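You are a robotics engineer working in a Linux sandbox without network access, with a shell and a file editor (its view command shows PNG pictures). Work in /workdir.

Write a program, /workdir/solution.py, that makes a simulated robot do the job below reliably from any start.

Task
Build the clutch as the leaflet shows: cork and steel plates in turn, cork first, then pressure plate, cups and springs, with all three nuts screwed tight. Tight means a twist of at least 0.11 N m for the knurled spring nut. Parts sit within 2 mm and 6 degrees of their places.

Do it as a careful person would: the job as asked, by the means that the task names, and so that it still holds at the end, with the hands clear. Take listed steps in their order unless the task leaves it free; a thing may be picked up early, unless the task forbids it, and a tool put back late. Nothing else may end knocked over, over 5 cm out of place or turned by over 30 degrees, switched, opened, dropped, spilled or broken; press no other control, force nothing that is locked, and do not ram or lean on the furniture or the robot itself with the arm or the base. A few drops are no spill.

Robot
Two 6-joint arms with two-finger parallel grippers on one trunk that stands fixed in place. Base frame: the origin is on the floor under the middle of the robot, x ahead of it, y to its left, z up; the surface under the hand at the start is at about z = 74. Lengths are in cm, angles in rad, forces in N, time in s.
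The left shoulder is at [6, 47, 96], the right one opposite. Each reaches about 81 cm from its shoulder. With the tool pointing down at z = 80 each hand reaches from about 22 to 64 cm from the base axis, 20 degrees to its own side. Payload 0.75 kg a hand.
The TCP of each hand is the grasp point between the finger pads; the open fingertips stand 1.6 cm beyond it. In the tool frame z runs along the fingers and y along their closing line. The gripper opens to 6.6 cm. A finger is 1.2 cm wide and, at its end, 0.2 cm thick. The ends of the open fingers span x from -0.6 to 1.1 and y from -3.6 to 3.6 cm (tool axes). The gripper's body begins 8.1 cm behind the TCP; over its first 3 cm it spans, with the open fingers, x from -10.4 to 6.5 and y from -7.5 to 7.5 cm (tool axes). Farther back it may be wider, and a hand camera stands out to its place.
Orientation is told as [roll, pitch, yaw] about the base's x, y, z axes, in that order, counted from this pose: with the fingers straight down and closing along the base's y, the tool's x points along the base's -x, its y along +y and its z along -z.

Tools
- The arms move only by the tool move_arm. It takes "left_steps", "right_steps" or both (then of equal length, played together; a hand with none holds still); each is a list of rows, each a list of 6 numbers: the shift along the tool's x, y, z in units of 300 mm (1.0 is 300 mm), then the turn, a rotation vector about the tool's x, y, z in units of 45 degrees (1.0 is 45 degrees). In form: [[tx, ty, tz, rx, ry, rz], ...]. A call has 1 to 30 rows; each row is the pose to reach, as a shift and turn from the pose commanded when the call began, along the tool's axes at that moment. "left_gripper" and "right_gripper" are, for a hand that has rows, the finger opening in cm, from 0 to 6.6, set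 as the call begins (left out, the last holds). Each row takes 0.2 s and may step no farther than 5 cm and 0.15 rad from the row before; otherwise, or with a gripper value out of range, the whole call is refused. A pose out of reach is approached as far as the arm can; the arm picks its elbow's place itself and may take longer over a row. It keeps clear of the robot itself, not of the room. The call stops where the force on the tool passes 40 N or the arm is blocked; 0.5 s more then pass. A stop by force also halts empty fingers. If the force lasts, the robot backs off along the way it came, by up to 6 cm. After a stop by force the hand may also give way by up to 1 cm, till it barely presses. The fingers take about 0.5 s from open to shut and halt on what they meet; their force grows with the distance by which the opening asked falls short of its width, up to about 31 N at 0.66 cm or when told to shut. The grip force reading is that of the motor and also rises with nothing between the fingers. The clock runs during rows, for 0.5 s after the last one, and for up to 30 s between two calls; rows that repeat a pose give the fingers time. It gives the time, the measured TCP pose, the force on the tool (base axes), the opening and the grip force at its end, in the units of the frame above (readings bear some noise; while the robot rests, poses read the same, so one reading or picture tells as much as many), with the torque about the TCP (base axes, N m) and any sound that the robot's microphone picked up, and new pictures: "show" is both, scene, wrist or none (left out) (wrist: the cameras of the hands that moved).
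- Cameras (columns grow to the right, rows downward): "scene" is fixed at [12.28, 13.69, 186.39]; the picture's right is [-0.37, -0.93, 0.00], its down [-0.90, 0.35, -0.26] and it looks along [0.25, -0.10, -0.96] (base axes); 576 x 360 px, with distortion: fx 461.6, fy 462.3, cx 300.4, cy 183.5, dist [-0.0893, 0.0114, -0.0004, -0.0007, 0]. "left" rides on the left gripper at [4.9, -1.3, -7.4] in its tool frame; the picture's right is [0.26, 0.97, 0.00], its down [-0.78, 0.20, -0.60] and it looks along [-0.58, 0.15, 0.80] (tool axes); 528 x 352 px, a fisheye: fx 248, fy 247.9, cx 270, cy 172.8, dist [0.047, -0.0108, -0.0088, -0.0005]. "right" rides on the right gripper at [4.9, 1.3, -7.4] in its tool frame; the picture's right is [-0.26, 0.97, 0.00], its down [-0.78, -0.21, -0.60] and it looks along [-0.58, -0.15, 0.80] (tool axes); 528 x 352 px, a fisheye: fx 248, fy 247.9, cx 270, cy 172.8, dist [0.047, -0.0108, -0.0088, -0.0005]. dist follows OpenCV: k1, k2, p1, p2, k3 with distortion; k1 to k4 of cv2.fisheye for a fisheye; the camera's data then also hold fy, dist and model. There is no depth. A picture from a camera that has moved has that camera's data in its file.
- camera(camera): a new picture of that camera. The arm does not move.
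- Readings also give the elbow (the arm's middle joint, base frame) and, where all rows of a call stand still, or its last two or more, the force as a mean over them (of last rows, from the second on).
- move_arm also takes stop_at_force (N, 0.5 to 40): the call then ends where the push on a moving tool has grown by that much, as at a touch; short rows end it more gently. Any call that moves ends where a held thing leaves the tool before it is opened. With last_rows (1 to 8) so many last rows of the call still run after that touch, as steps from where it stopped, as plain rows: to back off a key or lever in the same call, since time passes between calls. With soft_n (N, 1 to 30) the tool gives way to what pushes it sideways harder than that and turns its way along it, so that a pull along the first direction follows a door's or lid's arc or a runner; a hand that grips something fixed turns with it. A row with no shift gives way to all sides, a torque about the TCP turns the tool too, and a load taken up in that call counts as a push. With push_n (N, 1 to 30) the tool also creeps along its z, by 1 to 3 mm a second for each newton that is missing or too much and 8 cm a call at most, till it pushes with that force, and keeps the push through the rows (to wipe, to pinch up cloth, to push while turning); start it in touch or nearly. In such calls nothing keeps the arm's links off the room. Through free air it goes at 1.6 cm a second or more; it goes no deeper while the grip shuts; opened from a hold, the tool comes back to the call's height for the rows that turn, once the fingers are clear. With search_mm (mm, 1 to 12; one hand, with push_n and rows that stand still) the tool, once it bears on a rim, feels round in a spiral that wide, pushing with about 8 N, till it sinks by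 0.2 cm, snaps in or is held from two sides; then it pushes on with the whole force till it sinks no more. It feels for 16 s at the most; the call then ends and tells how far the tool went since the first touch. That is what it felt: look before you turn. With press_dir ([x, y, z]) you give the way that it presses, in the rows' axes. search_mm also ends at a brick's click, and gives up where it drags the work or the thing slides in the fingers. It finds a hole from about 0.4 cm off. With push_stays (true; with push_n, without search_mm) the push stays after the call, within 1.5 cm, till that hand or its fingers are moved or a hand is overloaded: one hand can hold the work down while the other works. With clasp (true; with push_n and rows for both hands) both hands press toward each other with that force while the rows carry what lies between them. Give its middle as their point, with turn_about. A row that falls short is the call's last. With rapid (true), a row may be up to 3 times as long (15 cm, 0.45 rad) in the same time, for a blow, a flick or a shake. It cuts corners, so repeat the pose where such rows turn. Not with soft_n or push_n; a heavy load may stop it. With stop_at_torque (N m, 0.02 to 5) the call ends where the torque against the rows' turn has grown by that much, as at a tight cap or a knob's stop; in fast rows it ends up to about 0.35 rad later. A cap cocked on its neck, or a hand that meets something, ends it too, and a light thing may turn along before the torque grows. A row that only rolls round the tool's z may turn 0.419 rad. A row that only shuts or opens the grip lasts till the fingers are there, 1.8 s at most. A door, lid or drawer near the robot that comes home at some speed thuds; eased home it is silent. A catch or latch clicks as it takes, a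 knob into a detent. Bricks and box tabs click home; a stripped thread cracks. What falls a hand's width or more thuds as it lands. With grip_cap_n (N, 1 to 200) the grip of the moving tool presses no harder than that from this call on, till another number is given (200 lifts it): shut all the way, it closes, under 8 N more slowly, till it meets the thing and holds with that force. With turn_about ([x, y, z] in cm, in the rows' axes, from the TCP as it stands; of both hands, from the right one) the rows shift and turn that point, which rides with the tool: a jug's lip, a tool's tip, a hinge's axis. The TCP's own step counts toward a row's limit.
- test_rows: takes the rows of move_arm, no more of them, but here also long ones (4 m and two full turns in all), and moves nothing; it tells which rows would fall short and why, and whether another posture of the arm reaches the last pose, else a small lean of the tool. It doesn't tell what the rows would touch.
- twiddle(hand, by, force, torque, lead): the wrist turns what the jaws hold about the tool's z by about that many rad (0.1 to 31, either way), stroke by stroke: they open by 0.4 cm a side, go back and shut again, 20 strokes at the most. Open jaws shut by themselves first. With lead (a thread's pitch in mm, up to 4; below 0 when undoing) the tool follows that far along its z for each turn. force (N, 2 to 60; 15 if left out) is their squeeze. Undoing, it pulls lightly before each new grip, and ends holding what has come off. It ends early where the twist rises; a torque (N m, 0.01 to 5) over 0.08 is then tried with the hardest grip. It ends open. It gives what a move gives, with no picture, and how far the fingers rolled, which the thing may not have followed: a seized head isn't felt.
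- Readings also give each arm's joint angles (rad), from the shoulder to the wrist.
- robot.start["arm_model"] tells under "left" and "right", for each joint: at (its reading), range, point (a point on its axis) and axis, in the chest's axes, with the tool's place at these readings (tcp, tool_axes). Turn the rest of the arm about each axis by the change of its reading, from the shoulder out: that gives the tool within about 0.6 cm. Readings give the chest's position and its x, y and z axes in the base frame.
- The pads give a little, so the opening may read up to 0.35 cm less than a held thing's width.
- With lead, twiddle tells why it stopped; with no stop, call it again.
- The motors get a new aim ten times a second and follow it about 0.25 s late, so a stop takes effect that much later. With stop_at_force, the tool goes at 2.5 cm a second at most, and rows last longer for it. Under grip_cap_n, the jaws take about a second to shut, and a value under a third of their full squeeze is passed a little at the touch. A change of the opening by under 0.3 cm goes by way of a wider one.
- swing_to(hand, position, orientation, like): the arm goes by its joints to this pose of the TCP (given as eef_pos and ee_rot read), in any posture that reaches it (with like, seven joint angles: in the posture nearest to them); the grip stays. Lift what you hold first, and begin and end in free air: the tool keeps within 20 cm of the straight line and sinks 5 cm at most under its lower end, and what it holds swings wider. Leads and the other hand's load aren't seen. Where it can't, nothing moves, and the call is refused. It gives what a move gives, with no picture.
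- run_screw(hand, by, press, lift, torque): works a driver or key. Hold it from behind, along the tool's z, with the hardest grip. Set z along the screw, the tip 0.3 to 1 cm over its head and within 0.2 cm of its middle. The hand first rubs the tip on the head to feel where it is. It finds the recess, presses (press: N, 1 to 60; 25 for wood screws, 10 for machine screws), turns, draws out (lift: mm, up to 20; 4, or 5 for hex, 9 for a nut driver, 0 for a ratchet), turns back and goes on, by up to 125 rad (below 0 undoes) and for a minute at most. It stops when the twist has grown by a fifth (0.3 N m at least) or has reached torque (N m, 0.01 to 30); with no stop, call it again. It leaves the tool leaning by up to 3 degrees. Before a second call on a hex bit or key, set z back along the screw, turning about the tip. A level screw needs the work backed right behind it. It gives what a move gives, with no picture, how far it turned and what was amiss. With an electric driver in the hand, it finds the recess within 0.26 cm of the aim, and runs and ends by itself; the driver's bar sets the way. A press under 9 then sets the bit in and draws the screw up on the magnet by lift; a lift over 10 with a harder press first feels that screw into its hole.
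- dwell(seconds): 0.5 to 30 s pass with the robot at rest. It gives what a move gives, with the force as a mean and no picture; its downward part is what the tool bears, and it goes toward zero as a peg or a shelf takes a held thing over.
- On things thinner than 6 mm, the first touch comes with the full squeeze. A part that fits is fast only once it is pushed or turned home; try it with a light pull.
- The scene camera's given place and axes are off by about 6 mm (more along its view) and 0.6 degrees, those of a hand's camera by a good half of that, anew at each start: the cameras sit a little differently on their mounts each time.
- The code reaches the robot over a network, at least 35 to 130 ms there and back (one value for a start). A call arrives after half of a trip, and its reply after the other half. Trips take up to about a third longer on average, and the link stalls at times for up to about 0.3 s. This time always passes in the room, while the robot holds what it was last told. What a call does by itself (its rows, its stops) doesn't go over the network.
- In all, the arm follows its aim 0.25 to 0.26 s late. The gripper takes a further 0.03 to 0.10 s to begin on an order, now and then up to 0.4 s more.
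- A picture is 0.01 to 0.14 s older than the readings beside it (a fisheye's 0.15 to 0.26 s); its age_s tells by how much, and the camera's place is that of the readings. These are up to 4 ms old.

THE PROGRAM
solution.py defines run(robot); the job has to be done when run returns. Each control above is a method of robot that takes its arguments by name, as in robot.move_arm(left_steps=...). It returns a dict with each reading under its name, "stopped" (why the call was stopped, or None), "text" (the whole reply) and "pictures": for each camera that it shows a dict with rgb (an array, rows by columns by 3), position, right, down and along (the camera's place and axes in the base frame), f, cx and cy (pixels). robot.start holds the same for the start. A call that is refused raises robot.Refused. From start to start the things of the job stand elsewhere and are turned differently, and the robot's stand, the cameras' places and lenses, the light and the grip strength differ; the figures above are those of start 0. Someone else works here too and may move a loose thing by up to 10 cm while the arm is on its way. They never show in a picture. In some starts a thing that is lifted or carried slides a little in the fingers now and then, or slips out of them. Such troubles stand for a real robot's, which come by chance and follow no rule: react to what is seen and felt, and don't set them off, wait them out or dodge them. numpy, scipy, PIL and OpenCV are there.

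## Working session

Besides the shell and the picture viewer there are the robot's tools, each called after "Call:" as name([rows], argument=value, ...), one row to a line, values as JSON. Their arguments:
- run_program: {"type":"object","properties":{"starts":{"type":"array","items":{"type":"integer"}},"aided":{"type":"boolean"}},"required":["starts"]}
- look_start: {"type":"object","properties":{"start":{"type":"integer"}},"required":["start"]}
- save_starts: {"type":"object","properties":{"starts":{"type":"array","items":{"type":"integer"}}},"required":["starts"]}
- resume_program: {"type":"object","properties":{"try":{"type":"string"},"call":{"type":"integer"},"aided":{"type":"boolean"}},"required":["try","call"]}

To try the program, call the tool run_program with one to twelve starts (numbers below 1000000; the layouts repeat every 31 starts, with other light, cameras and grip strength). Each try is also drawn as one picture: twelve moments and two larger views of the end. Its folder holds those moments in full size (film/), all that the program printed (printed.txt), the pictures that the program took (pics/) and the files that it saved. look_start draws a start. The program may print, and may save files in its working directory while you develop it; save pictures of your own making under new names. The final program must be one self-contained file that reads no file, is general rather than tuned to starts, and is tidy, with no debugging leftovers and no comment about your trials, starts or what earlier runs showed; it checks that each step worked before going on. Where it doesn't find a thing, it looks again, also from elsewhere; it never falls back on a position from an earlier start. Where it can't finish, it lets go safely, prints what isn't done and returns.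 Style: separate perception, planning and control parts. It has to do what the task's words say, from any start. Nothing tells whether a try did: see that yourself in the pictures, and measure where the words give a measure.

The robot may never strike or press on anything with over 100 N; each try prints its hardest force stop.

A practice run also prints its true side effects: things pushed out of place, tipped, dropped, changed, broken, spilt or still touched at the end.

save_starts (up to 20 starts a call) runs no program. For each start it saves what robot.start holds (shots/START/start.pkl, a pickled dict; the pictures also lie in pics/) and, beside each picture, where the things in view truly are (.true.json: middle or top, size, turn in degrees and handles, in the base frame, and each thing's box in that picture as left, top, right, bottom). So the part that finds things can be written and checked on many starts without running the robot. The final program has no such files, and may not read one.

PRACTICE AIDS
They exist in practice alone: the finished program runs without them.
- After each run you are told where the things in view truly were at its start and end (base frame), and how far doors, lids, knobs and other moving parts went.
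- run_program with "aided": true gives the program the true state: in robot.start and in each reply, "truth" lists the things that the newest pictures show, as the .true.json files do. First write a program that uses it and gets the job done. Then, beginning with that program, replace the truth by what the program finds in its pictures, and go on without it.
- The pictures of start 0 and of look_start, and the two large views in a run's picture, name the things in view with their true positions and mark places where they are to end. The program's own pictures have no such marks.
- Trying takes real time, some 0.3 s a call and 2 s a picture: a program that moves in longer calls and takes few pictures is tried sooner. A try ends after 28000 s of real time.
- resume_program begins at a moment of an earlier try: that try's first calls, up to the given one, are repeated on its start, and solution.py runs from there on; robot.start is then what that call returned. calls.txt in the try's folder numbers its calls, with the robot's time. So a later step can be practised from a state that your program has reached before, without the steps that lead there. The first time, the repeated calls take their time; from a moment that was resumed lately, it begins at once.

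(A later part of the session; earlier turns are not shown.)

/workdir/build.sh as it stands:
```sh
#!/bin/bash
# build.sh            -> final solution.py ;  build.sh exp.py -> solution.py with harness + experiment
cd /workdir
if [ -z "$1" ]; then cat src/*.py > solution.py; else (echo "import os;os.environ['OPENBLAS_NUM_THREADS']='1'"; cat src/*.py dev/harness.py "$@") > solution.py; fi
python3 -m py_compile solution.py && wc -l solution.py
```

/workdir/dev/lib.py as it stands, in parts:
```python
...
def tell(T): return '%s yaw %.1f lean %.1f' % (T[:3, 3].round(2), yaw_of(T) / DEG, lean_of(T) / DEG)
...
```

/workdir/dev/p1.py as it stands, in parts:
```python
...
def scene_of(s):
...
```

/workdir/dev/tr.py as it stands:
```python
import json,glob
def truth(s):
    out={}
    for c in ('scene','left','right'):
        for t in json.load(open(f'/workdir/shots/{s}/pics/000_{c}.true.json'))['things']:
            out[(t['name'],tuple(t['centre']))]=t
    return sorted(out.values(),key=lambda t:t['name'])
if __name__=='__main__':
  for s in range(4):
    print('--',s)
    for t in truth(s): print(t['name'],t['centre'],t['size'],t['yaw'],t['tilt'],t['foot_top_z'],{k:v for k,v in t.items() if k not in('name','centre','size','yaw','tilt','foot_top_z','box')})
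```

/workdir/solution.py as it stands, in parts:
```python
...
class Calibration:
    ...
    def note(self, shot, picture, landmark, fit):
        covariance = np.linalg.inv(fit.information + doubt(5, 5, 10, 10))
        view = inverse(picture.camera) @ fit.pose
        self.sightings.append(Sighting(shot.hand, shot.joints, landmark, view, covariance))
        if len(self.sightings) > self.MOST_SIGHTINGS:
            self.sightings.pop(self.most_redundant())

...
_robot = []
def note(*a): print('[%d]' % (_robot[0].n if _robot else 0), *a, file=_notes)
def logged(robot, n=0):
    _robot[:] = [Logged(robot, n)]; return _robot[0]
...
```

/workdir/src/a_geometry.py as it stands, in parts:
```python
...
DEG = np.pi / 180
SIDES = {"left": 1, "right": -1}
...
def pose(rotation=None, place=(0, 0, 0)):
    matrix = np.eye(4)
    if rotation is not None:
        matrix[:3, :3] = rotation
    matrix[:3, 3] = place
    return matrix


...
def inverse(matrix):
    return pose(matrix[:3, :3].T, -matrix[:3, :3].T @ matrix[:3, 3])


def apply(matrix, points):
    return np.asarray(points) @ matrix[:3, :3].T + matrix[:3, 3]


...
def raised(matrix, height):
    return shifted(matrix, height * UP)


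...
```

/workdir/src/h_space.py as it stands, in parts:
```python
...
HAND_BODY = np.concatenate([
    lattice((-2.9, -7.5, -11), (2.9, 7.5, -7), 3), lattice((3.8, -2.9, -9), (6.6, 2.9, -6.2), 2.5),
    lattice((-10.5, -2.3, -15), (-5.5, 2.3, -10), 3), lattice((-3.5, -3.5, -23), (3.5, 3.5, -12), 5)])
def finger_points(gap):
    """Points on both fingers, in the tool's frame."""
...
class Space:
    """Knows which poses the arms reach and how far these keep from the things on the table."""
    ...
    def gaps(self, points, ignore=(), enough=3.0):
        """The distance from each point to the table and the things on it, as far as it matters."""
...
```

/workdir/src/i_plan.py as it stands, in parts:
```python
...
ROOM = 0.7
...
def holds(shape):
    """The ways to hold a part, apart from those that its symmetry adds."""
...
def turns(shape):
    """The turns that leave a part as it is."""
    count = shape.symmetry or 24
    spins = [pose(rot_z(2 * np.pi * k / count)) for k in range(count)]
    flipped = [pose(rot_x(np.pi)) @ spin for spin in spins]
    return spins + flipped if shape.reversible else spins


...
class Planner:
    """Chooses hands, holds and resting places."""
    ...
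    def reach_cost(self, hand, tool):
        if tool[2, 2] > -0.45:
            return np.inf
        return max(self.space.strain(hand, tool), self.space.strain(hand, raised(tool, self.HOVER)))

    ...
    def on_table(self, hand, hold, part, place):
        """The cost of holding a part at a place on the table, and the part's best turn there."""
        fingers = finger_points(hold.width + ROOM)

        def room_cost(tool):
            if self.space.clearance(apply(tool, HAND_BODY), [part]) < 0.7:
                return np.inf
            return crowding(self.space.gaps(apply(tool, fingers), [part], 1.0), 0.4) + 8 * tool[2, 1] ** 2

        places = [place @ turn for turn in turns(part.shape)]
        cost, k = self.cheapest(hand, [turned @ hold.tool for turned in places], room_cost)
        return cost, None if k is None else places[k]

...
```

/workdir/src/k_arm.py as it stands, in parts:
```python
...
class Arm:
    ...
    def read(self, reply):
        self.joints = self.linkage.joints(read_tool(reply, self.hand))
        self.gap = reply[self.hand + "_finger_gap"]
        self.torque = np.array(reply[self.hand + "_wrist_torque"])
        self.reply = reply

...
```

```bash
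cd /workdir && python3 - <<'EOF'
def sub(path, old, new, count=1):
    s=open(path).read(); assert old in s, (path, old); open(path,'w').write(s.replace(old,new,count))
P='/workdir/src/i_plan.py'
sub(P,'''        fingers = finger_points(hold.width + ROOM)

''','''        fingers, give = finger_points(hold.width + ROOM), 0.2 * isinstance(part.shape, Plate)

''')
sub(P,'''self.space.gaps(apply(tool, fingers), [part], 1.0), 0.4)''','''self.space.gaps(apply(raised(tool, give), fingers), [part], 1.0), 0.4)''')
EOF
cat > dev/p3.py <<'EOF'
from p1 import *
def why(s,x,y):
    sc=scene_of(s);sp=Space(sc);pl=Planner(sc,sp);part=min(sc.parts,key=lambda p:np.hypot(p.pose[0,3]-x,p.pose[1,3]-y))
    print(s,part.shape.name,tell(part.pose),'basket',tell(sc.basket.pose),'in basket',apply(inverse(sc.basket.pose),part.pose[:3,3]),'leaf',apply(inverse(sc.leaflet.pose),part.pose[:3,3]))
    for h in SIDES:
        for hold in holds(part.shape):
            R=[]
            for t in turns(part.shape):
                tool=part.pose@t@hold.tool
                if np.isfinite(pl.reach_cost(h,tool)):
                    P=apply(tool,HAND_BODY);g=sp.gaps(P,[part]);R.append((g.min(),sp.gaps(apply(tool,finger_points(hold.width+ROOM)),[part]).min(),*HAND_BODY[g.argmin()],*P[g.argmin()]))
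            if R: print('  ',h,'%.0f'%(hold.lean/DEG),len(R),np.array(max(R,key=lambda r:min(r[0]-.7,r[1]+.35))))
for a in sys.argv[1:]: why(*map(int,a.split(',')))
EOF
cd dev && python3 p3.py 7,66,9 7,69,-9 23,64,15 5,47,18
```

```text
7 spring cup [66.   9.4 75. ] yaw 0.0 lean 0.0 basket [52.8 13.7 74. ] yaw 27.0 lean 0.0 in basket [ 9.81 -9.82  1.  ] leaf [-11.03  -4.43   1.  ]
   left 40 3 [-1.75  1.35  6.6  -2.9  -7.6  56.49 14.81 78.67]
   left 48 2 [-2.17  0.6   6.6  -2.9  -9.   55.56 15.74 78.11]
   left 60 2 [-2.81  1.08  5.2   0.97 -9.   55.27 13.28 76.81]
   left -40 2 [ -1.42   0.66  -8.     2.3  -10.    54.74  17.41  79.22]
   left -48 3 [ -1.58  -0.22  -5.5    2.3  -10.    55.69  16.46  79.15]
   left -60 2 [ -2.95   0.62  -5.5   -2.3  -12.5   52.25  15.47  77.78]
7 spring [69.2 -8.7 76.9] yaw 0.0 lean 0.0 basket [52.8 13.7 74. ] yaw 27.0 lean 0.0 in basket [  4.44 -27.4    2.9 ] leaf [ -7.96 -22.55   2.9 ]
   right 60 1 [ -0.34   1.07   6.6   -2.9   -7.6   59.46 -14.31  76.94]
   right -60 1 [ -0.25   1.11 -10.5   -2.3  -10.    53.94 -10.41  74.25]
23 nut [63.8 14.7 74.8] yaw 0.0 lean 0.0 basket [52.6 15.2 74. ] yaw -86.0 lean 0.0 in basket [ 1.28 11.14  0.8 ] leaf [-5.67 -0.21  0.8 ]
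   left 30 5 [-0.93  0.25  2.9  -7.5  -7.   54.1  16.49 81.04]
   left 40 6 [-0.53  0.6   2.9  -7.5  -7.   54.66 19.84 79.84]
   left 48 4 [-0.06  0.21  2.9  -7.5  -7.   54.51 20.4  78.77]
   left 60 4 [-0.75  0.08  0.   -7.5  -7.   54.73 19.56 79.56]
   left -30 4 [-0.77 -0.1  -2.9   7.5  -7.   53.84 16.94 80.74]
   left -40 6 [-0.16  0.32 -2.9   7.5  -7.   54.54 20.28 79.45]
   left -48 4 [ -0.69   0.1  -10.5   -2.3  -10.    61.98  30.39  74.69]
   left -60 3 [ -2.55  -0.73 -10.5   -2.3  -10.    58.2   29.    71.45]
5 spring cup [47.   17.8  74.92] yaw 5.0 lean 82.2 basket [44.9  9.3 74. ] yaw -172.0 lean 0.0 in basket [-3.26 -8.13  0.92] leaf [-15.77   8.55   0.92]
   left 48 1 [  0.41  -0.7  -10.5    2.3  -15.    65.77  23.89  80.67]
   left 60 5 [ 2.9  -0.46 -2.9   7.5  -7.   53.49 27.09 79.41]
   left 75 6 [ 2.32 -0.37  2.9  -7.5  -7.   46.57 12.75 85.23]
   left 90 7 [ 1.49 -0.38  2.9  -7.5  -7.   44.42 12.46 84.56]
   left -60 2 [ 1.36 -0.54 -2.9   7.5  -7.   48.71 10.42 83.94]
   left -75 4 [ 0.58 -0.6  -2.9   7.5  -7.   46.42 10.22 83.68]
   left -90 6 [ 1.43 -0.38 -2.9   7.5  -7.   43.83 12.41 84.48]
```

```bash
cd /workdir && cat > exp/f1.py <<'EOF'
_run=run
def run(robot):
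    t=time.time()
    try: _run(logged(robot))
    finally: note('END sim %.0f real %.0f cpu %.0f'%(_robot[0].last['time'],time.time()-t,time.process_time()))
EOF
./build.sh exp/f1.py && df -h /workdir | tail -1 && du -sh runs dev && rm -f dev/bviews.pkl dev/sviews.pkl dev/close_*.pkl && python3 - <<'EOF'
import ast,builtins,sys
src=open('/workdir/solution.py').read();t=ast.parse(src)
names={n.id for n in ast.walk(t) if isinstance(n,ast.Name) and isinstance(n.ctx,ast.Store)}|{n.name for n in ast.walk(t) if isinstance(n,(ast.FunctionDef,ast.ClassDef))}|{a.arg for n in ast.walk(t) if isinstance(n,ast.arguments) for a in n.args+n.kwonlyargs+[x for x in (n.vararg,n.kwarg) if x]}|{(a.asname or a.name) for n in ast.walk(t) if isinstance(n,(ast.Import,ast.ImportFrom)) for a in n.names}|{n.name for n in ast.walk(t) if isinstance(n,ast.ExceptHandler)}
print({n.id for n in ast.walk(t) if isinstance(n,ast.Name) and isinstance(n.ctx,ast.Load)}-names-set(dir(builtins)))
attrs={n.attr for n in ast.walk(t) if isinstance(n,ast.Attribute) and isinstance(n.ctx,ast.Store)}|names
print(sorted({n.attr for n in ast.walk(t) if isinstance(n,ast.Attribute) and not (isinstance(n.value,ast.Name) and n.value.id in('np','cv2','os','itertools'))}-attrs))
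EOF
```

```text
2710 solution.py
/dev/vda        252G  2.8G   79G   4% /
1.1G	runs
167M	dev
set()
['ModuleType', 'Pickler', 'Unpickler', '__dict__', '_replace', 'add', 'any', 'append', 'as_matrix', 'as_rotvec', 'astype', 'at', 'copy', 'discard', 'dump', 'endswith', 'flush', 'from_euler', 'from_matrix', 'get', 'getmtime', 'grasp', 'index', 'inv', 'items', 'join', 'max', 'min', 'modules', 'move_arm', 'ndim', 'norm', 'pop', 'process_time', 'reduce', 'remove', 'reshape', 'round', 'sort', 'split', 'startswith', 'sum', 'transpose', 'update']
```

Call:
run_program(starts=[24,26,28,11,8,4], aided=true)

```text
start 24: the program ran to its end; ended at 689 s after 326 calls; force stops 0; side effects: none; picture: runs/021_start24/film.png
truly, at the start (base frame, cm): clutch basket middle [50.7, 17.8, 78.3], turned -89.0 degrees; cork plate middle [34.8, 45.4, 76.5], turned -88.0 degrees; steel plate middle [36.7, -4.7, 76.4], turned -104.0 degrees; cork plate middle [48.3, 43.8, 76.5], turned -76.0 degrees; steel plate middle [36.7, -18.5, 76.4], turned -85.0 degrees; cork plate middle [36.5, 59.1, 76.5], turned -103.0 degrees; steel plate middle [50.3, -18.5, 76.4], turned -110.0 degrees; cork plate middle [50.0, 57.5, 76.5], turned -82.0 degrees; pressure plate middle [35.0, -13.3, 77.3], turned -177.0 degrees; spring cup middle [61.4, 45.9, 75.0], turned 43.0 degrees; clutch spring middle [36.6, 15.9, 75.5], turned 135.0 degrees; spring cup middle [43.2, 32.7, 76.4], turned -123.0 degrees; clutch spring middle [38.6, 34.3, 76.9], turned 152.0 degrees; spring cup middle [28.4, 19.0, 75.0], turned 3.0 degrees; clutch spring middle [59.4, -4.5, 75.5], turned -122.0 degrees; knurled spring nut middle [61.4, -8.2, 74.8], turned -27.0 degrees
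truly, at the end (base frame, cm): clutch basket middle [50.7, 17.8, 78.3], turned -89.0 degrees; cork plate middle [50.7, 17.8, 78.8], turned -149.0 degrees; steel plate middle [50.7, 17.8, 79.0], turned 30.0 degrees; cork plate middle [50.7, 17.8, 79.8], turned 150.0 degrees; steel plate middle [50.7, 17.8, 79.5], turned 30.0 degrees; cork plate middle [50.7, 17.8, 78.3], turned -149.0 degrees; steel plate middle [50.7, 17.8, 78.5], turned -150.0 degrees; cork plate middle [50.7, 17.8, 79.3], turned -150.0 degrees; pressure plate middle [28.6, -11.9, 76.1], turned 154.0 degrees; spring cup middle [61.4, 45.9, 75.0], turned 43.0 degrees; clutch spring middle [36.6, 15.9, 75.5], turned 135.0 degrees; spring cup middle [43.2, 32.7, 76.4], turned -123.0 degrees; clutch spring middle [38.6, 34.3, 76.9], turned 152.0 degrees; spring cup middle [28.4, 19.0, 75.0], turned 3.0 degrees; clutch spring middle [59.4, -4.5, 75.5], turned -122.0 degrees; knurled spring nut middle [61.4, -8.2, 74.8], turned -27.0 degrees
Setback: stopped in row 9 (right hand): the held thing left the tool; the commanded pose is now the measured one
Setback: the pressure plate is not where it was
Setback: the fingers missed the pressure plate
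Setback: the fingers missed the pressure plate
Setback: the fingers missed the pressure plate
Setback: the fingers missed the pressure plate
Setback: the fingers missed the pressure plate
Setback: the fingers missed the pressure plate
Setback: the fingers missed the pressure plate
Cannot go on: the fingers missed the pressure plate
Not put in: pressure plate, spring cup, spring cup, spring cup, spring, spring, spring, nut, nut, nut

start 26: the program ran to its end; ended at 1291 s after 690 calls; force stops 0; side effects: none; picture: runs/021_start26/film.png
truly, at the start (base frame, cm): clutch basket middle [45.9, 20.2, 78.3], turned -90.0 degrees; cork plate middle [34.7, 42.6, 76.5], turned -82.0 degrees; steel plate middle [37.8, -4.0, 76.4], turned -104.0 degrees; cork plate middle [48.3, 42.5, 76.5], turned -70.0 degrees; steel plate middle [37.7, -17.8, 76.4], turned -86.0 degrees; cork plate middle [34.9, 56.4, 76.5], turned -97.0 degrees; steel plate middle [51.3, -17.9, 76.4], turned -110.0 degrees; cork plate middle [48.5, 56.3, 76.5], turned -76.0 degrees; pressure plate middle [40.1, -17.3, 77.3], turned -126.0 degrees; spring cup middle [27.3, 23.2, 75.0], turned 30.0 degrees; spring cup middle [35.9, 25.2, 75.0], turned 96.0 degrees; clutch spring middle [56.1, 18.2, 75.5], turned 66.0 degrees; spring cup middle [56.4, 14.7, 75.0], turned -3.0 degrees; knurled spring nut middle [26.7, 10.6, 74.8], turned 116.0 degrees; knurled spring nut middle [60.8, -5.9, 74.8], turned 129.0 degrees; knurled spring nut middle [27.4, 0.1, 74.8], turned 116.0 degrees
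truly, at the end (base frame, cm): clutch basket middle [45.7, 20.5, 78.3], turned -90.0 degrees; cork plate middle [45.7, 20.5, 79.8], turned -150.0 degrees; pressure plate middle [45.6, 20.4, 80.8], turned -94.0 degrees; spring cup middle [44.7, 22.3, 79.6], turned 44.0 degrees; clutch spring middle [47.2, 20.1, 80.2], turned -167.0 degrees; spring cup middle [47.8, 20.4, 79.6], turned 87.0 degrees; clutch spring middle [44.6, 22.2, 80.2], turned 65.0 degrees; spring cup middle [44.5, 18.7, 79.6], turned -39.0 degrees; clutch spring middle [44.5, 18.7, 80.2], turned 106.0 degrees; knurled spring nut middle [47.8, 20.5, 82.5], turned 87.0 degrees; knurled spring nut middle [44.6, 18.7, 82.5], turned 98.0 degrees; knurled spring nut middle [44.6, 22.3, 82.5], turned 67.0 degrees; clutch parts board middle [41.6, 46.3, 75.1], turned -91.0 degrees; folded blue t-shirt middle [45.9, -58.4, 76.9], turned -89.0 degrees; folded blue t-shirt middle [47.6, -57.9, 74.9], turned -91.0 degrees
Setback: the steel plate is not where it was
The clutch is built, and all three nuts are tight.

start 28: the program ran to its end; ended at 262 s after 98 calls; force stops 0; side effects: none; picture: runs/021_start28/film.png
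truly, at the start (base frame, cm): clutch basket middle [39.7, 19.8, 78.3], turned 175.0 degrees; cork plate middle [35.2, 43.2, 76.5], turned -81.0 degrees; steel plate middle [36.7, -4.7, 76.4], turned -104.0 degrees; cork plate middle [48.8, 43.2, 76.5], turned -69.0 degrees; steel plate middle [36.7, -18.5, 76.4], turned -87.0 degrees; cork plate middle [35.2, 57.0, 76.5], turned -96.0 degrees; steel plate middle [50.3, -18.5, 76.4], turned -110.0 degrees; cork plate middle [48.8, 57.0, 76.5], turned -75.0 degrees; pressure plate middle [48.5, -4.3, 77.1], turned -17.0 degrees; spring cup middle [28.7, 11.2, 75.0], turned -101.0 degrees; clutch spring middle [26.2, 33.1, 75.5], turned 88.0 degrees; spring cup middle [34.8, 33.6, 76.4], turned -168.0 degrees; clutch spring middle [56.7, 14.8, 75.5], turned 130.0 degrees; spring cup middle [28.6, 18.8, 75.0], turned 39.0 degrees; clutch spring middle [40.4, 9.7, 75.5], turned 130.0 degrees; knurled spring nut middle [28.0, -13.8, 74.8], turned -57.0 degrees
truly, at the end (base frame, cm): clutch basket middle [39.7, 19.8, 78.3], turned 175.0 degrees; cork plate middle [35.2, 43.2, 76.5], turned -81.0 degrees; steel plate middle [36.7, -4.7, 76.4], turned -104.0 degrees; cork plate middle [48.8, 43.2, 76.5], turned -69.0 degrees; steel plate middle [36.7, -18.5, 76.4], turned -87.0 degrees; cork plate middle [39.7, 19.9, 78.3], turned -125.0 degrees; steel plate middle [50.3, -18.5, 76.4], turned -110.0 degrees; cork plate middle [48.8, 57.0, 76.5], turned -75.0 degrees; pressure plate middle [48.5, -4.3, 77.1], turned -17.0 degrees; spring cup middle [28.7, 11.2, 75.0], turned -101.0 degrees; clutch spring middle [26.2, 33.1, 75.5], turned 88.0 degrees; spring cup middle [34.8, 33.6, 76.4], turned -168.0 degrees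; clutch spring middle [56.7, 14.8, 75.5], turned 130.0 degrees; spring cup middle [28.6, 18.8, 75.0], turned 39.0 degrees; clutch spring middle [40.4, 9.7, 75.5], turned 130.0 degrees; knurled spring nut middle [28.0, -13.8, 74.8], turned -57.0 degrees
Cannot go on: the cork plate does not sit in its place
Not put in: cork plate, steel plate, cork plate, steel plate, cork plate, steel plate, cork plate, pressure plate, spring cup, spring cup, spring cup, spring, spring, spring, nut, nut, nut

start 11: the program ran to its end; ended at 396 s after 146 calls; force stops 0; side effects: none; picture: runs/021_start11/film.png
truly, at the start (base frame, cm): clutch basket middle [46.8, 19.3, 78.3], turned -89.0 degrees; cork plate middle [38.1, 42.2, 76.5], turned -83.0 degrees; steel plate middle [36.5, -7.6, 76.4], turned -99.0 degrees; cork plate middle [51.7, 41.8, 76.5], turned -71.0 degrees; steel plate middle [37.6, -21.4, 76.4], turned -81.0 degrees; cork plate middle [38.5, 56.0, 76.5], turned -98.0 degrees; steel plate middle [51.2, -20.3, 76.4], turned -105.0 degrees; cork plate middle [52.1, 55.6, 76.5], turned -77.0 degrees; pressure plate middle [36.1, -8.2, 77.3], turned -129.0 degrees; spring cup middle [57.9, 31.2, 76.4], turned -151.0 degrees; clutch spring middle [28.6, 31.2, 75.5], turned -101.0 degrees; spring cup middle [35.0, 12.4, 75.0], turned 104.0 degrees; clutch spring middle [58.5, 16.6, 75.5], turned -128.0 degrees; spring cup middle [62.1, 43.9, 75.0], turned 12.0 degrees; clutch spring middle [31.5, 17.5, 75.5], turned -71.0 degrees; knurled spring nut middle [29.2, 24.5, 74.8], turned 99.0 degrees
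truly, at the end (base frame, cm): clutch basket middle [46.8, 19.3, 78.3], turned -89.0 degrees; cork plate middle [38.1, 42.2, 76.5], turned -83.0 degrees; steel plate middle [36.5, -7.6, 76.4], turned -99.0 degrees; cork plate middle [51.7, 41.8, 76.5], turned -71.0 degrees; steel plate middle [37.6, -21.4, 76.4], turned -81.0 degrees; cork plate middle [46.8, 19.3, 78.3], turned -149.0 degrees; steel plate middle [46.5, 19.0, 79.8], turned 157.0 degrees; cork plate middle [52.1, 55.6, 76.5], turned -77.0 degrees; pressure plate middle [36.1, -8.2, 77.3], turned -129.0 degrees; spring cup middle [57.9, 31.2, 76.4], turned -151.0 degrees; clutch spring middle [28.6, 31.2, 75.5], turned -101.0 degrees; spring cup middle [35.0, 12.4, 75.0], turned 104.0 degrees; clutch spring middle [58.5, 16.6, 75.5], turned -128.0 degrees; spring cup middle [62.1, 43.9, 75.0], turned 12.0 degrees; clutch spring middle [31.5, 17.5, 75.5], turned -71.0 degrees; knurled spring nut middle [29.2, 24.5, 74.8], turned 99.0 degrees
Setback: the steel plate is not where it was
Cannot go on: the steel plate does not sit in its place
Not put in: steel plate, cork plate, steel plate, cork plate, steel plate, cork plate, pressure plate, spring cup, spring cup, spring cup, spring, spring, spring, nut, nut, nut

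start 8: the program ran to its end; ended at 1367 s after 824 calls; force stops 0; side effects: none; picture: runs/021_start8/film.png
truly, at the start (base frame, cm): clutch basket middle [52.8, 3.3, 78.3], turned -93.0 degrees; cork plate middle [42.5, 29.1, 76.5], turned -83.0 degrees; steel plate middle [40.8, -24.4, 76.4], turned -101.0 degrees; cork plate middle [56.1, 28.6, 76.5], turned -71.0 degrees; steel plate middle [41.6, -38.2, 76.4], turned -84.0 degrees; cork plate middle [43.1, 42.9, 76.5], turned -98.0 degrees; steel plate middle [55.2, -37.4, 76.4], turned -107.0 degrees; cork plate middle [56.7, 42.3, 76.5], turned -77.0 degrees; pressure plate middle [51.0, -27.3, 77.0], turned -146.0 degrees; spring cup middle [37.9, 11.6, 75.0], turned 147.0 degrees; clutch spring middle [46.7, 16.9, 76.9], turned 14.0 degrees; spring cup middle [31.9, 15.9, 75.0], turned 65.0 degrees; clutch spring middle [30.3, 29.0, 75.5], turned -152.0 degrees; spring cup middle [38.9, -2.3, 75.0], turned -88.0 degrees; clutch spring middle [42.1, 9.2, 75.5], turned 89.0 degrees; knurled spring nut middle [30.3, -9.3, 74.8], turned 27.0 degrees
truly, at the end (base frame, cm): clutch basket middle [52.9, 3.3, 78.3], turned -92.0 degrees; cork plate middle [52.9, 3.3, 78.3], turned -152.0 degrees; cork plate middle [52.9, 3.3, 79.8], turned -32.0 degrees; cork plate middle [52.9, 3.3, 78.8], turned 88.0 degrees; cork plate middle [52.9, 3.3, 79.3], turned -152.0 degrees; pressure plate middle [52.8, 3.3, 80.8], turned 147.0 degrees; spring cup middle [51.9, 5.2, 79.6], turned 131.0 degrees; clutch spring middle [55.0, 3.2, 80.2], turned 12.0 degrees; spring cup middle [51.7, 1.5, 79.6], turned 47.0 degrees; clutch spring middle [51.7, 1.6, 80.2], turned -64.0 degrees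; spring cup middle [55.0, 3.2, 79.6], turned -32.0 degrees; clutch spring middle [51.9, 5.2, 80.2], turned 86.0 degrees; knurled spring nut middle [55.0, 3.2, 82.5], turned 19.0 degrees; knurled spring nut middle [54.8, 6.3, 81.2], turned 143.0 degrees; knurled spring nut middle [49.1, 3.5, 81.2], turned -3.0 degrees; clutch parts board middle [49.5, 32.6, 75.1], turned -92.0 degrees
Setback: the cork plate does not fit in as it is held
Setback: stopped in row 4 (right hand): the held thing left the tool; the commanded pose is now the measured one
Setback: the fingers missed the nut on its stud
Setback: the fingers missed the nut on its stud
Setback: the fingers missed the nut on its stud
Setback: the fingers missed the nut on its stud
Setback: the fingers missed the nut on its stud
Setback: the fingers missed the nut on its stud
Setback: the fingers missed the nut on its stud
Setback: the fingers missed the nut on its stud
Setback: the fingers missed the nut on its stud
Setback: the fingers missed the nut on its stud
Setback: the fingers missed the nut on its stud
Setback: the fingers missed the nut on its stud
Setback: the fingers missed the nut on its stud
Setback: the fingers missed the nut on its stud
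Setback: the fingers missed the nut on its stud
Setback: the fingers missed the nut on its stud
Not felt to be tight: 2 of the nuts

start 4: the program ran to its end; ended at 1741 s after 997 calls; force stops 0; side effects: none; picture: runs/021_start4/film.png
truly, at the start (base frame, cm): clutch basket middle [47.0, 24.1, 78.3], turned 108.0 degrees; cork plate middle [40.5, 51.0, 76.5], turned -74.0 degrees; steel plate middle [38.3, -2.6, 76.4], turned -103.0 degrees; cork plate middle [54.0, 52.7, 76.5], turned -62.0 degrees; steel plate middle [38.4, -16.4, 76.4], turned -86.0 degrees; cork plate middle [38.8, 64.7, 76.5], turned -89.0 degrees; steel plate middle [52.0, -16.2, 76.7], turned -109.0 degrees; cork plate middle [52.3, 66.4, 76.5], turned -68.0 degrees; pressure plate middle [49.7, -10.4, 76.8], turned 157.0 degrees; spring cup middle [31.6, 28.0, 75.0], turned 72.0 degrees; clutch spring middle [49.6, 41.0, 76.9], turned 32.0 degrees; spring cup middle [61.7, 18.6, 75.0], turned 61.0 degrees; clutch spring middle [64.1, 29.0, 75.5], turned -151.0 degrees; spring cup middle [67.0, 53.0, 75.0], turned -99.0 degrees; clutch spring middle [58.0, 16.0, 75.5], turned -119.0 degrees; knurled spring nut middle [31.3, 22.8, 74.8], turned 160.0 degrees
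truly, at the end (base frame, cm): clutch basket middle [46.4, 24.4, 78.3], turned 108.0 degrees; cork plate middle [46.4, 24.4, 78.3], turned -73.0 degrees; cork plate middle [46.5, 24.4, 79.8], turned -72.0 degrees; pressure plate middle [46.4, 24.4, 80.8], turned -133.0 degrees; spring cup middle [44.4, 23.7, 79.6], turned 86.0 degrees; clutch spring middle [44.4, 23.7, 80.2], turned -2.0 degrees; spring cup middle [46.8, 26.4, 79.6], turned 32.0 degrees; clutch spring middle [46.8, 26.4, 80.2], turned -161.0 degrees; spring cup middle [47.9, 23.0, 79.6], turned -118.0 degrees; knurled spring nut middle [44.4, 23.8, 82.5], turned 106.0 degrees; knurled spring nut middle [46.9, 26.5, 82.5], turned -69.0 degrees; knurled spring nut middle [49.5, 23.3, 81.2], turned 119.0 degrees; folded blue t-shirt middle [50.9, -53.4, 76.9], turned -89.0 degrees; clutch parts board middle [46.8, 55.6, 75.1], turned -83.0 degrees; folded blue t-shirt middle [52.6, -52.9, 74.9], turned -91.0 degrees
Setback: stopped in row 9 (left hand): the held thing left the tool; the commanded pose is now the measured one
Setback: stopped in row 5 (left hand): the held thing left the tool; the commanded pose is now the measured one
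Setback: stopped in row 5 (left hand): the held thing left the tool; the commanded pose is now the measured one
Setback: stopped in row 5 (left hand): the held thing left the tool; the commanded pose is now the measured one
Setback: stopped in row 5 (left hand): the held thing left the tool; the commanded pose is now the measured one
Setback: a nut was not felt to be tight
Setback: the fingers missed the nut on its stud
Setback: the fingers missed the nut on its stud
Setback: the fingers missed the nut on its stud
Setback: the fingers missed the nut on its stud
Setback: the fingers missed the nut on its stud
Setback: the fingers missed the nut on its stud
Setback: the fingers missed the nut on its stud
Setback: the fingers missed the nut on its stud
Setback: stopped in row 12 (left hand): the held thing left the tool; the commanded pose is now the measured one
Setback: stopped in row 5 (left hand): the held thing left the tool; the commanded pose is now the measured one
Setback: stopped in row 13 (left hand): the held thing left the tool; the commanded pose is now the measured one
Setback: a nut was not felt to be tight
Not felt to be tight: 3 of the nuts
```

```bash
cd /workdir; tail -qn1 runs/021_*/notes.txt; grep -h "LAID\|basket 0\|eased\|seat fits" runs/021_start28/notes.txt | cut -c1-200 | head -24
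```

```text
[146] END sim 396 real 634 cpu 90
[326] END sim 689 real 1115 cpu 130
[690] END sim 1291 real 3034 cpu 153
[98] END sim 262 real 387 cpu 50
[997] END sim 1741 real 4050 cpu 153
[824] END sim 1367 real 3014 cpu 156
[46]   basket 0.54 277 [41.02 19.87 73.93] yaw 175.0 lean 0.2 ('TRUE', [39.7, 19.8, 78.3], 175.0, 0)
[50]   basket 0.55 231 [41.07 19.83 73.94] yaw 174.9 lean 0.4 ('TRUE', [39.7, 19.8, 78.3], 175.0, 0)
[54]   basket 0.54 237 [41.08 19.85 73.91] yaw 175.0 lean 0.4 ('TRUE', [39.7, 19.8, 78.3], 175.0, 0)
[61]   basket 0.50 389 [41.02 19.78 73.89] yaw 174.8 lean 0.3 ('TRUE', [39.7, 19.8, 78.3], 175.0, 0)
[61]   seat fits [0.12 0.33 0.29 0.21 0.17 0.19 0.22 0.21]
[61] LAID cork plate hang 2.92 [0.35 0.07 6.98] yaw -2.1 lean 5.9 want [0.  0.  4.5] yaw 0.0 lean 0.0 0.37 220 ('TRUE', [39.3, 19.8, 80.9], -129.0, 11) ('TRUE', [39.7, 19.8, 78.3], 175.0, 0)
[62]   basket 0.46 521 [40.93 19.78 73.9 ] yaw 174.7 lean 0.3 ('TRUE', [39.7, 19.8, 78.3], 175.0, 0)
[62]   seat fits [0.21 0.66 0.65 0.26 0.21 0.22 0.28 0.34]
[62] LAID cork plate hang 3.26 [0.32 0.05 6.98] yaw -3.9 lean 10.6 want [0.  0.  4.5] yaw 0.0 lean 0.0 0.72 286 ('TRUE', [39.3, 19.8, 80.9], -129.0, 11) ('TRUE', [39.7, 19.8, 78.3], 175.0, 0)
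[63]   basket 0.60 328 [40.99 19.83 73.83] yaw 174.8 lean 0.4 ('TRUE', [39.7, 19.8, 78.3], 175.0, 0)
[66] eased [ 0.14  0.03  0.27 -0.  ]
[67]   basket 0.53 347 [41.   19.76 73.87] yaw 174.6 lean 0.4 ('TRUE', [39.7, 19.8, 78.3], 175.0, 0)
[67]   seat fits [0.21 0.6  0.24 0.15 0.3  0.39 0.29 0.22]
[67] LAID cork plate hang 2.61 [0.22 0.17 7.03] yaw -3.5 lean 1.1 want [0.  0.  4.5] yaw 0.0 lean 0.0 0.70 163 ('TRUE', [39.4, 19.6, 81.0], -130.0, 2) ('TRUE', [39.7, 19.8, 78.3], 175.0, 0)
[68]   basket 0.41 533 [40.95 19.89 74.  ] yaw 175.3 lean 0.4 ('TRUE', [39.7, 19.8, 78.3], 175.0, 0)
[68]   seat fits [0.22 0.49 0.21 0.23 0.28 0.31 0.3  0.19]
[68] LAID cork plate hang 2.67 [0.25 0.19 7.03] yaw -4.6 lean 2.0 want [0.  0.  4.5] yaw 0.0 lean 0.0 0.53 284 ('TRUE', [39.4, 19.6, 81.0], -130.0, 2) ('TRUE', [39.7, 19.8, 78.3], 175.0, 0)
[69]   basket 0.54 327 [40.97 19.89 73.87] yaw 175.1 lean 0.3 ('TRUE', [39.7, 19.8, 78.3], 175.0, 0)
[72] eased [-0.29  0.04 -0.26 -0.01]
[73]   basket 0.47 408 [40.95 19.86 73.89] yaw 174.7 lean 0.4 ('TRUE', [39.7, 19.8, 78.3], 175.0, 0)
[73]   seat fits [0.15 0.33 0.2  0.17 0.25 0.28 0.26 0.19]
[73] LAID cork plate hang 2.16 [-0.2   0.09  6.46] yaw -1.2 lean 2.6 want [0.  0.  4.5] yaw 0.0 lean 0.0 0.36 248 ('TRUE', [39.7, 19.5, 81.0], -129.0, 2) ('TRUE', [39.7, 19.8, 78.3], 175.0, 0)
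[74]   basket 0.47 541 [40.88 19.8  73.87] yaw 174.8 lean 0.3 ('TRUE', [39.7, 19.8, 78.3], 175.0, 0)
[74]   seat fits [0.21 0.22 0.16 0.17 0.24 0.26 0.24 0.23]
```

```bash
cd /workdir && grep -h "LAID" runs/021_start{24,26,8,4}/notes.txt | sed 's/want.*lean 0.0 / /; s/(.TRUE.,//g' | cut -c1-170
```

```text
[61] LAID cork plate hang -0.02 [-0.01 -0.06  4.46] yaw -0.1 lean 0.3  0.64 182  [50.8, 17.8, 78.3], -149.0, 0)  [50.7, 17.8, 78.3], -89.0, 0)
[98] LAID steel plate hang 1.66 [-0.02 -0.05  5.61] yaw 30.9 lean 10.1  0.71 193  [50.7, 17.8, 79.5], -148.0, 11)  [50.7, 17.8, 78.3], -89.0, 0)
[99] LAID steel plate hang 1.76 [-0.   -0.02  5.68] yaw 30.9 lean 10.6  0.74 233  [50.7, 17.8, 79.5], -148.0, 11)  [50.7, 17.8, 78.3], -89.0, 0)
[105] LAID steel plate hang -0.06 [-0.05 -0.08  4.59] yaw 29.7 lean 0.5  0.74 104  [50.7, 17.8, 78.5], -150.0, 0)  [50.7, 17.8, 78.3], -89.0, 0)
[125] LAID cork plate hang 0.01 [-0.   -0.03  5.  ] yaw -0.0 lean 0.2  0.65 198  [50.8, 17.8, 78.8], -149.0, 0)  [50.7, 17.8, 78.3], -89.0, 0)
[162] LAID steel plate hang -0.07 [ 0.04 -0.03  5.12] yaw 29.7 lean 0.1  0.73 154  [50.8, 17.7, 79.0], 31.0, 0)  [50.7, 17.8, 78.3], -89.0, 0)
[177] LAID cork plate hang -0.02 [ 0.03 -0.01  5.44] yaw 0.0 lean 0.5  0.69 213  [50.8, 17.7, 79.3], -149.0, 0)  [50.7, 17.8, 78.3], -89.0, 0)
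[216] LAID steel plate hang 0.59 [-0.09  0.03  6.  ] yaw 29.8 lean 4.0  0.75 199  [50.8, 17.9, 79.9], 30.0, 4)  [50.7, 17.8, 78.3], -89.0, 0)
[217] LAID steel plate hang 0.57 [-0.08  0.05  6.01] yaw 29.9 lean 3.5  0.78 267  [50.8, 17.9, 79.9], 30.0, 4)  [50.7, 17.8, 78.3], -89.0, 0)
[222] LAID steel plate hang 0.01 [ 0.04 -0.03  5.62] yaw 29.9 lean 1.1  0.74 152  [50.7, 17.8, 79.5], 30.0, 0)  [50.7, 17.8, 78.3], -89.0, 0)
[251] LAID cork plate hang -0.02 [ 0.02 -0.05  5.96] yaw -0.2 lean 0.3  0.66 209  [50.7, 17.8, 79.8], 150.0, 0)  [50.7, 17.8, 78.3], -89.0, 0)
[57] LAID cork plate hang 0.04 [-0.03 -0.11  4.49] yaw 0.3 lean 0.7  0.59 192  [45.9, 20.2, 78.3], -150.0, 0)  [45.9, 20.2, 78.3], -90.0, 0)
[78] LAID steel plate hang 1.42 [-0.02 -0.04  5.65] yaw 30.2 lean 6.3  0.61 184  [45.9, 20.2, 79.4], 90.0, 11)  [45.9, 20.2, 78.3], -90.0, 0)
[79] LAID steel plate hang 1.69 [-0.   -0.02  5.53] yaw 29.3 lean 11.6  0.60 248  [45.9, 20.2, 79.4], 90.0, 11)  [45.9, 20.2, 78.3], -90.0, 0)
[84] LAID steel plate hang 0.48 [ 0.09 -0.08  4.91] yaw 30.1 lean 3.6  0.51 165  [45.9, 20.1, 78.5], 90.0, 0)  [45.9, 20.2, 78.3], -90.0, 0)
[85] LAID steel plate hang 0.17 [ 0.11 -0.05  4.72] yaw 30.4 lean 2.1  0.52 211  [45.9, 20.1, 78.5], 90.0, 0)  [45.9, 20.2, 78.3], -90.0, 0)
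[105] LAID cork plate hang 0.03 [ 0.07 -0.09  4.99] yaw 0.1 lean 0.5  0.59 201  [45.9, 20.1, 78.8], 150.0, 0)  [45.9, 20.2, 78.3], -90.0, 0)
[139] LAID steel plate hang 0.05 [ 0.11 -0.09  5.21] yaw 30.0 lean 0.5  0.50 183  [45.9, 20.1, 79.0], -90.0, 0)  [45.9, 20.2, 78.3], -90.0, 0)
[156] LAID cork plate hang -0.01 [ 0.06 -0.09  5.46] yaw 0.0 lean 0.4  0.59 210  [45.9, 20.1, 79.3], -150.0, 0)  [45.9, 20.2, 78.3], -90.0, 0)
[208] LAID steel plate hang 0.53 [ 0.02 -0.12  5.96] yaw 29.6 lean 3.6  0.66 198  [45.8, 20.1, 79.9], -30.0, 4)  [45.9, 20.2, 78.3], -90.0, 0)
[209] LAID steel plate hang 0.61 [ 0.05 -0.13  5.99] yaw 29.7 lean 4.2  0.76 267  [45.8, 20.1, 79.9], -30.0, 4)  [45.9, 20.2, 78.3], -90.0, 0)
[216] LAID steel plate hang 0.04 [ 0.01 -0.04  5.67] yaw 29.7 lean 0.9  0.71 182  [45.9, 20.1, 79.5], -30.0, 0)  [45.9, 20.2, 78.3], -90.0, 0)
[233] LAID cork plate hang -0.03 [ 0.   -0.01  5.92] yaw 0.2 lean 0.7  0.62 218  [45.9, 20.2, 79.8], -150.0, 0)  [45.9, 20.2, 78.3], -90.0, 0)
[253] LAID pressure plate hang 0.06 [ 0.03 -0.08  6.43] yaw 89.2 lean 0.2  0.64 131  [45.8, 20.2, 80.8], -90.0, 0)  [45.9, 20.2, 78.3], -90.0, 0)
[274] LAID spring cup hang 0.17 [0.   2.1  5.69] yaw 0.0 lean 0.7  0.70 52  [48.0, 20.2, 79.6], 95.0, 0)  [45.9, 20.2, 78.3], -90.0, 0)
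[295] LAID spring cup hang 0.15 [-1.82 -1.11  5.66] yaw -0.0 lean 1.0  0.72 51  [44.8, 22.0, 79.6], 47.0, 0)  [45.9, 20.2, 78.3], -90.0, 0)
[318] LAID spring cup hang 0.20 [ 1.79 -1.15  5.72] yaw 0.0 lean 0.5  0.71 52  [44.9, 18.3, 79.6], -33.0, 0)  [45.9, 20.2, 78.3], -90.0, 0)
[341] LAID spring hang 0.41 [-0.05  2.11  6.53] yaw -0.0 lean 1.3  0.42 70  [47.9, 20.2, 80.2], -155.0, 0)  [45.9, 20.2, 78.3], -90.0, 0)
[360] LAID spring hang 0.45 [-1.91 -1.1   6.59] yaw 0.0 lean 0.3  0.41 74  [44.9, 22.0, 80.2], 68.0, 0)  [45.9, 20.2, 78.3], -90.0, 0)
[381] LAID spring hang 0.09 [ 1.72 -1.02  6.22] yaw -0.0 lean 1.0  0.41 70  [44.9, 18.4, 80.2], 116.0, 0)  [45.9, 20.2, 78.3], -90.0, 0)
[82] LAID cork plate hang -0.02 [-0.02 -0.1   4.45] yaw -0.1 lean 0.4  0.56 177  [52.8, 3.3, 78.3], -153.0, 0)  [52.8, 3.3, 78.3], -93.0, 0)
[101] LAID steel plate hang 1.47 [0.06 0.03 5.61] yaw 29.4 lean 7.5  0.48 220  [52.8, 3.3, 79.5], -152.0, 11)  [52.8, 3.3, 78.3], -93.0, 0)
[102] LAID steel plate hang 1.48 [0.02 0.   5.44] yaw 29.9 lean 10.0  0.69 229  [52.8, 3.3, 79.5], -152.0, 11)  [52.8, 3.3, 78.3], -93.0, 0)
[109] LAID steel plate hang -0.00 [-0.02 -0.03  4.64] yaw 30.2 lean 0.8  0.70 111  [52.9, 3.2, 78.5], -152.0, 0)  [52.8, 3.3, 78.3], -93.0, 0)
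[132] LAID cork plate hang -0.01 [0.02 0.05 4.95] yaw -0.0 lean 0.6  0.64 204  [52.9, 3.2, 78.8], 87.0, 0)  [52.8, 3.3, 78.3], -93.0, 0)
[157] LAID steel plate hang -0.10 [ 0.06 -0.03  5.05] yaw 30.4 lean 0.7  0.60 171  [52.9, 3.2, 79.0], -33.0, 0)  [52.8, 3.3, 78.3], -93.0, 0)
[203] LAID cork plate hang -0.03 [-0.04 -0.06  5.44] yaw 0.1 lean 0.4  0.63 215  [52.8, 3.3, 79.3], -152.0, 0)  [52.8, 3.3, 78.3], -93.0, 0)
[239] LAID steel plate hang 0.52 [-0.03  0.14  6.01] yaw 31.3 lean 2.8  0.72 274  [53.0, 3.3, 80.0], 29.0, 4)  [52.8, 3.3, 78.3], -93.0, 0)
[240] LAID steel plate hang 0.59 [-0.04  0.16  6.08] yaw 31.2 lean 2.8  0.75 277  [53.0, 3.3, 80.0], 29.0, 4)  [52.8, 3.3, 78.3], -93.0, 0)
[246] LAID steel plate hang -0.12 [-0.02 -0.09  5.57] yaw 30.1 lean 0.1  0.66 241  [52.8, 3.3, 79.5], 28.0, 0)  [52.8, 3.3, 78.3], -93.0, 0)
[269] LAID cork plate hang -0.01 [ 0.02 -0.08  5.96] yaw -0.2 lean 0.4  0.62 254  [52.8, 3.2, 79.8], -32.0, 0)  [52.8, 3.3, 78.3], -92.0, 0)
[292] LAID pressure plate hang 0.06 [0.05 0.02 6.42] yaw 91.3 lean 0.3  0.64 127  [52.9, 3.2, 80.8], 148.0, 0)  [52.8, 3.3, 78.3], -92.0, 0)
[313] LAID spring cup hang 0.02 [-0.02  2.07  5.54] yaw 0.0 lean 0.5  0.67 46  [54.9, 3.2, 79.6], -29.0, 0)  [52.8, 3.3, 78.3], -92.0, 0)
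[330] LAID spring cup hang 0.16 [-1.87 -1.12  5.67] yaw -0.0 lean 0.9  0.74 52  [51.9, 5.1, 79.6], 130.0, 0)  [52.8, 3.3, 78.3], -92.0, 0)
[352] LAID spring cup hang -0.02 [ 1.87 -1.11  5.48] yaw -0.0 lean 1.8  0.69 52  [51.7, 1.5, 79.6], 46.0, 0)  [52.8, 3.3, 78.3], -92.0, 0)
[373] LAID spring hang 0.00 [0.01 2.12 6.13] yaw -0.0 lean 0.9  0.31 64  [54.9, 3.2, 80.2], 14.0, 0)  [52.8, 3.3, 78.3], -92.0, 0)
[397] LAID spring hang 0.16 [-1.94 -1.08  6.3 ] yaw 0.0 lean 0.7  0.30 70  [51.8, 5.1, 80.2], 81.0, 0)  [52.8, 3.3, 78.3], -92.0, 0)
[416] LAID spring hang -0.02 [ 1.78 -1.04  6.09] yaw -0.0 lean 2.0  0.36 64  [51.7, 1.5, 80.2], -64.0, 0)  [52.8, 3.3, 78.3], -92.0, 0)
[54] LAID cork plate hang -0.03 [-0.03  0.05  4.46] yaw -0.5 lean 0.1  0.57 196  [47.0, 24.2, 78.3], -72.0, 0)  [47.0, 24.1, 78.3], 108.0, 0)
[76] LAID steel plate hang 0.26 [-0.01 -0.01  4.66] yaw 30.2 lean 4.0  0.52 170  [47.0, 24.1, 78.5], 48.0, 0)  [47.0, 24.1, 78.3], 108.0, 0)
[96] LAID cork plate hang -0.04 [-0.06  0.02  4.92] yaw -0.1 lean 0.6  0.60 205  [47.0, 24.1, 78.8], -72.0, 0)  [47.0, 24.1, 78.3], 108.0, 0)
[131] LAID steel plate hang -0.11 [0.04 0.05 5.07] yaw 30.2 lean 0.3  0.68 169  [47.0, 24.1, 79.0], 48.0, 0)  [47.0, 24.1, 78.3], 108.0, 0)
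[153] LAID cork plate hang -0.06 [0.   0.   5.43] yaw -0.2 lean 0.1  0.63 216  [47.0, 24.2, 79.3], -132.0, 0)  [47.0, 24.1, 78.3], 108.0, 0)
[204] LAID steel plate hang 0.49 [ 0.13 -0.08  6.04] yaw 29.9 lean 2.0  0.64 256  [47.1, 24.3, 80.0], -12.0, 2)  [47.0, 24.1, 78.3], 108.0, 0)
[205] LAID steel plate hang 0.48 [ 0.13 -0.13  6.04] yaw 30.0 lean 1.9  0.77 268  [47.1, 24.3, 80.0], -12.0, 2)  [47.0, 24.1, 78.3], 108.0, 0)
[211] LAID steel plate hang 0.67 [-0.22 -0.13  6.09] yaw 23.8 lean 3.7  0.78 204  [47.2, 24.0, 80.0], -19.0, 3)  [47.0, 24.1, 78.3], 108.0, 0)
[212] LAID steel plate hang 0.37 [-0.16 -0.15  5.86] yaw 36.0 lean 2.9  0.61 267  [47.2, 24.0, 80.0], -19.0, 3)  [47.0, 24.1, 78.3], 108.0, 0)
[217] LAID steel plate hang 0.63 [ 0.07 -0.18  6.22] yaw 25.3 lean 1.4  0.76 110  [47.2, 24.2, 80.0], -17.0, 3)  [47.0, 24.1, 78.3], 108.0, 0)
[218] LAID steel plate hang 0.69 [ 0.04 -0.2   6.17] yaw 25.1 lean 2.9  0.75 279  [47.2, 24.2, 80.0], -17.0, 3)  [47.0, 24.1, 78.3], 108.0, 0)
[225] LAID steel plate hang 0.19 [0.04 0.01 5.66] yaw 29.7 lean 3.2  0.67 118  [47.0, 24.2, 79.5], -12.0, 0)  [47.0, 24.1, 78.3], 108.0, 0)
[246] LAID cork plate hang -0.09 [-0.03  0.03  5.88] yaw -0.4 lean 0.4  0.63 219  [47.0, 24.1, 79.8], -72.0, 0)  [47.0, 24.1, 78.3], 108.0, 0)
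[266] LAID pressure plate hang 0.34 [ 0.07 -0.06  6.57] yaw 89.3 lean 2.0  0.69 117  [47.0, 24.2, 80.8], -132.0, 0)  [47.0, 24.1, 78.3], 108.0, 0)
[290] LAID spring cup hang 0.22 [0.08 2.1  5.74] yaw -0.0 lean 0.4  0.77 52  [45.0, 23.5, 79.6], 89.0, 0)  [47.0, 24.1, 78.3], 108.0, 0)
[310] LAID spring cup hang 0.16 [-1.81 -0.97  5.67] yaw 0.0 lean 0.9  0.71 52  [48.5, 22.7, 79.6], -118.0, 0)  [47.0, 24.1, 78.3], 108.0, 0)
[327] LAID spring cup hang 0.19 [ 1.9  -1.    5.71] yaw 0.0 lean 0.8  0.73 52  [47.4, 26.2, 79.6], 34.0, 0)  [47.0, 24.1, 78.3], 108.0, 0)
[344] LAID spring hang 0.37 [0.12 2.12 6.52] yaw 0.0 lean 0.2  0.44 74  [45.0, 23.5, 80.2], 5.0, 0)  [47.0, 24.1, 78.3], 108.0, 0)
[363] LAID spring hang 0.10 [-1.76 -1.04  6.22] yaw -0.0 lean 1.9  0.42 70  [48.5, 22.7, 80.2], -112.0, 0)  [47.0, 24.1, 78.3], 108.0, 0)
[386] LAID spring hang -0.00 [ 1.81 -1.05  6.12] yaw -0.0 lean 1.5  0.33 64  [47.3, 26.1, 80.2], -156.0, 0)  [47.0, 24.1, 78.3], 108.0, 0)
```

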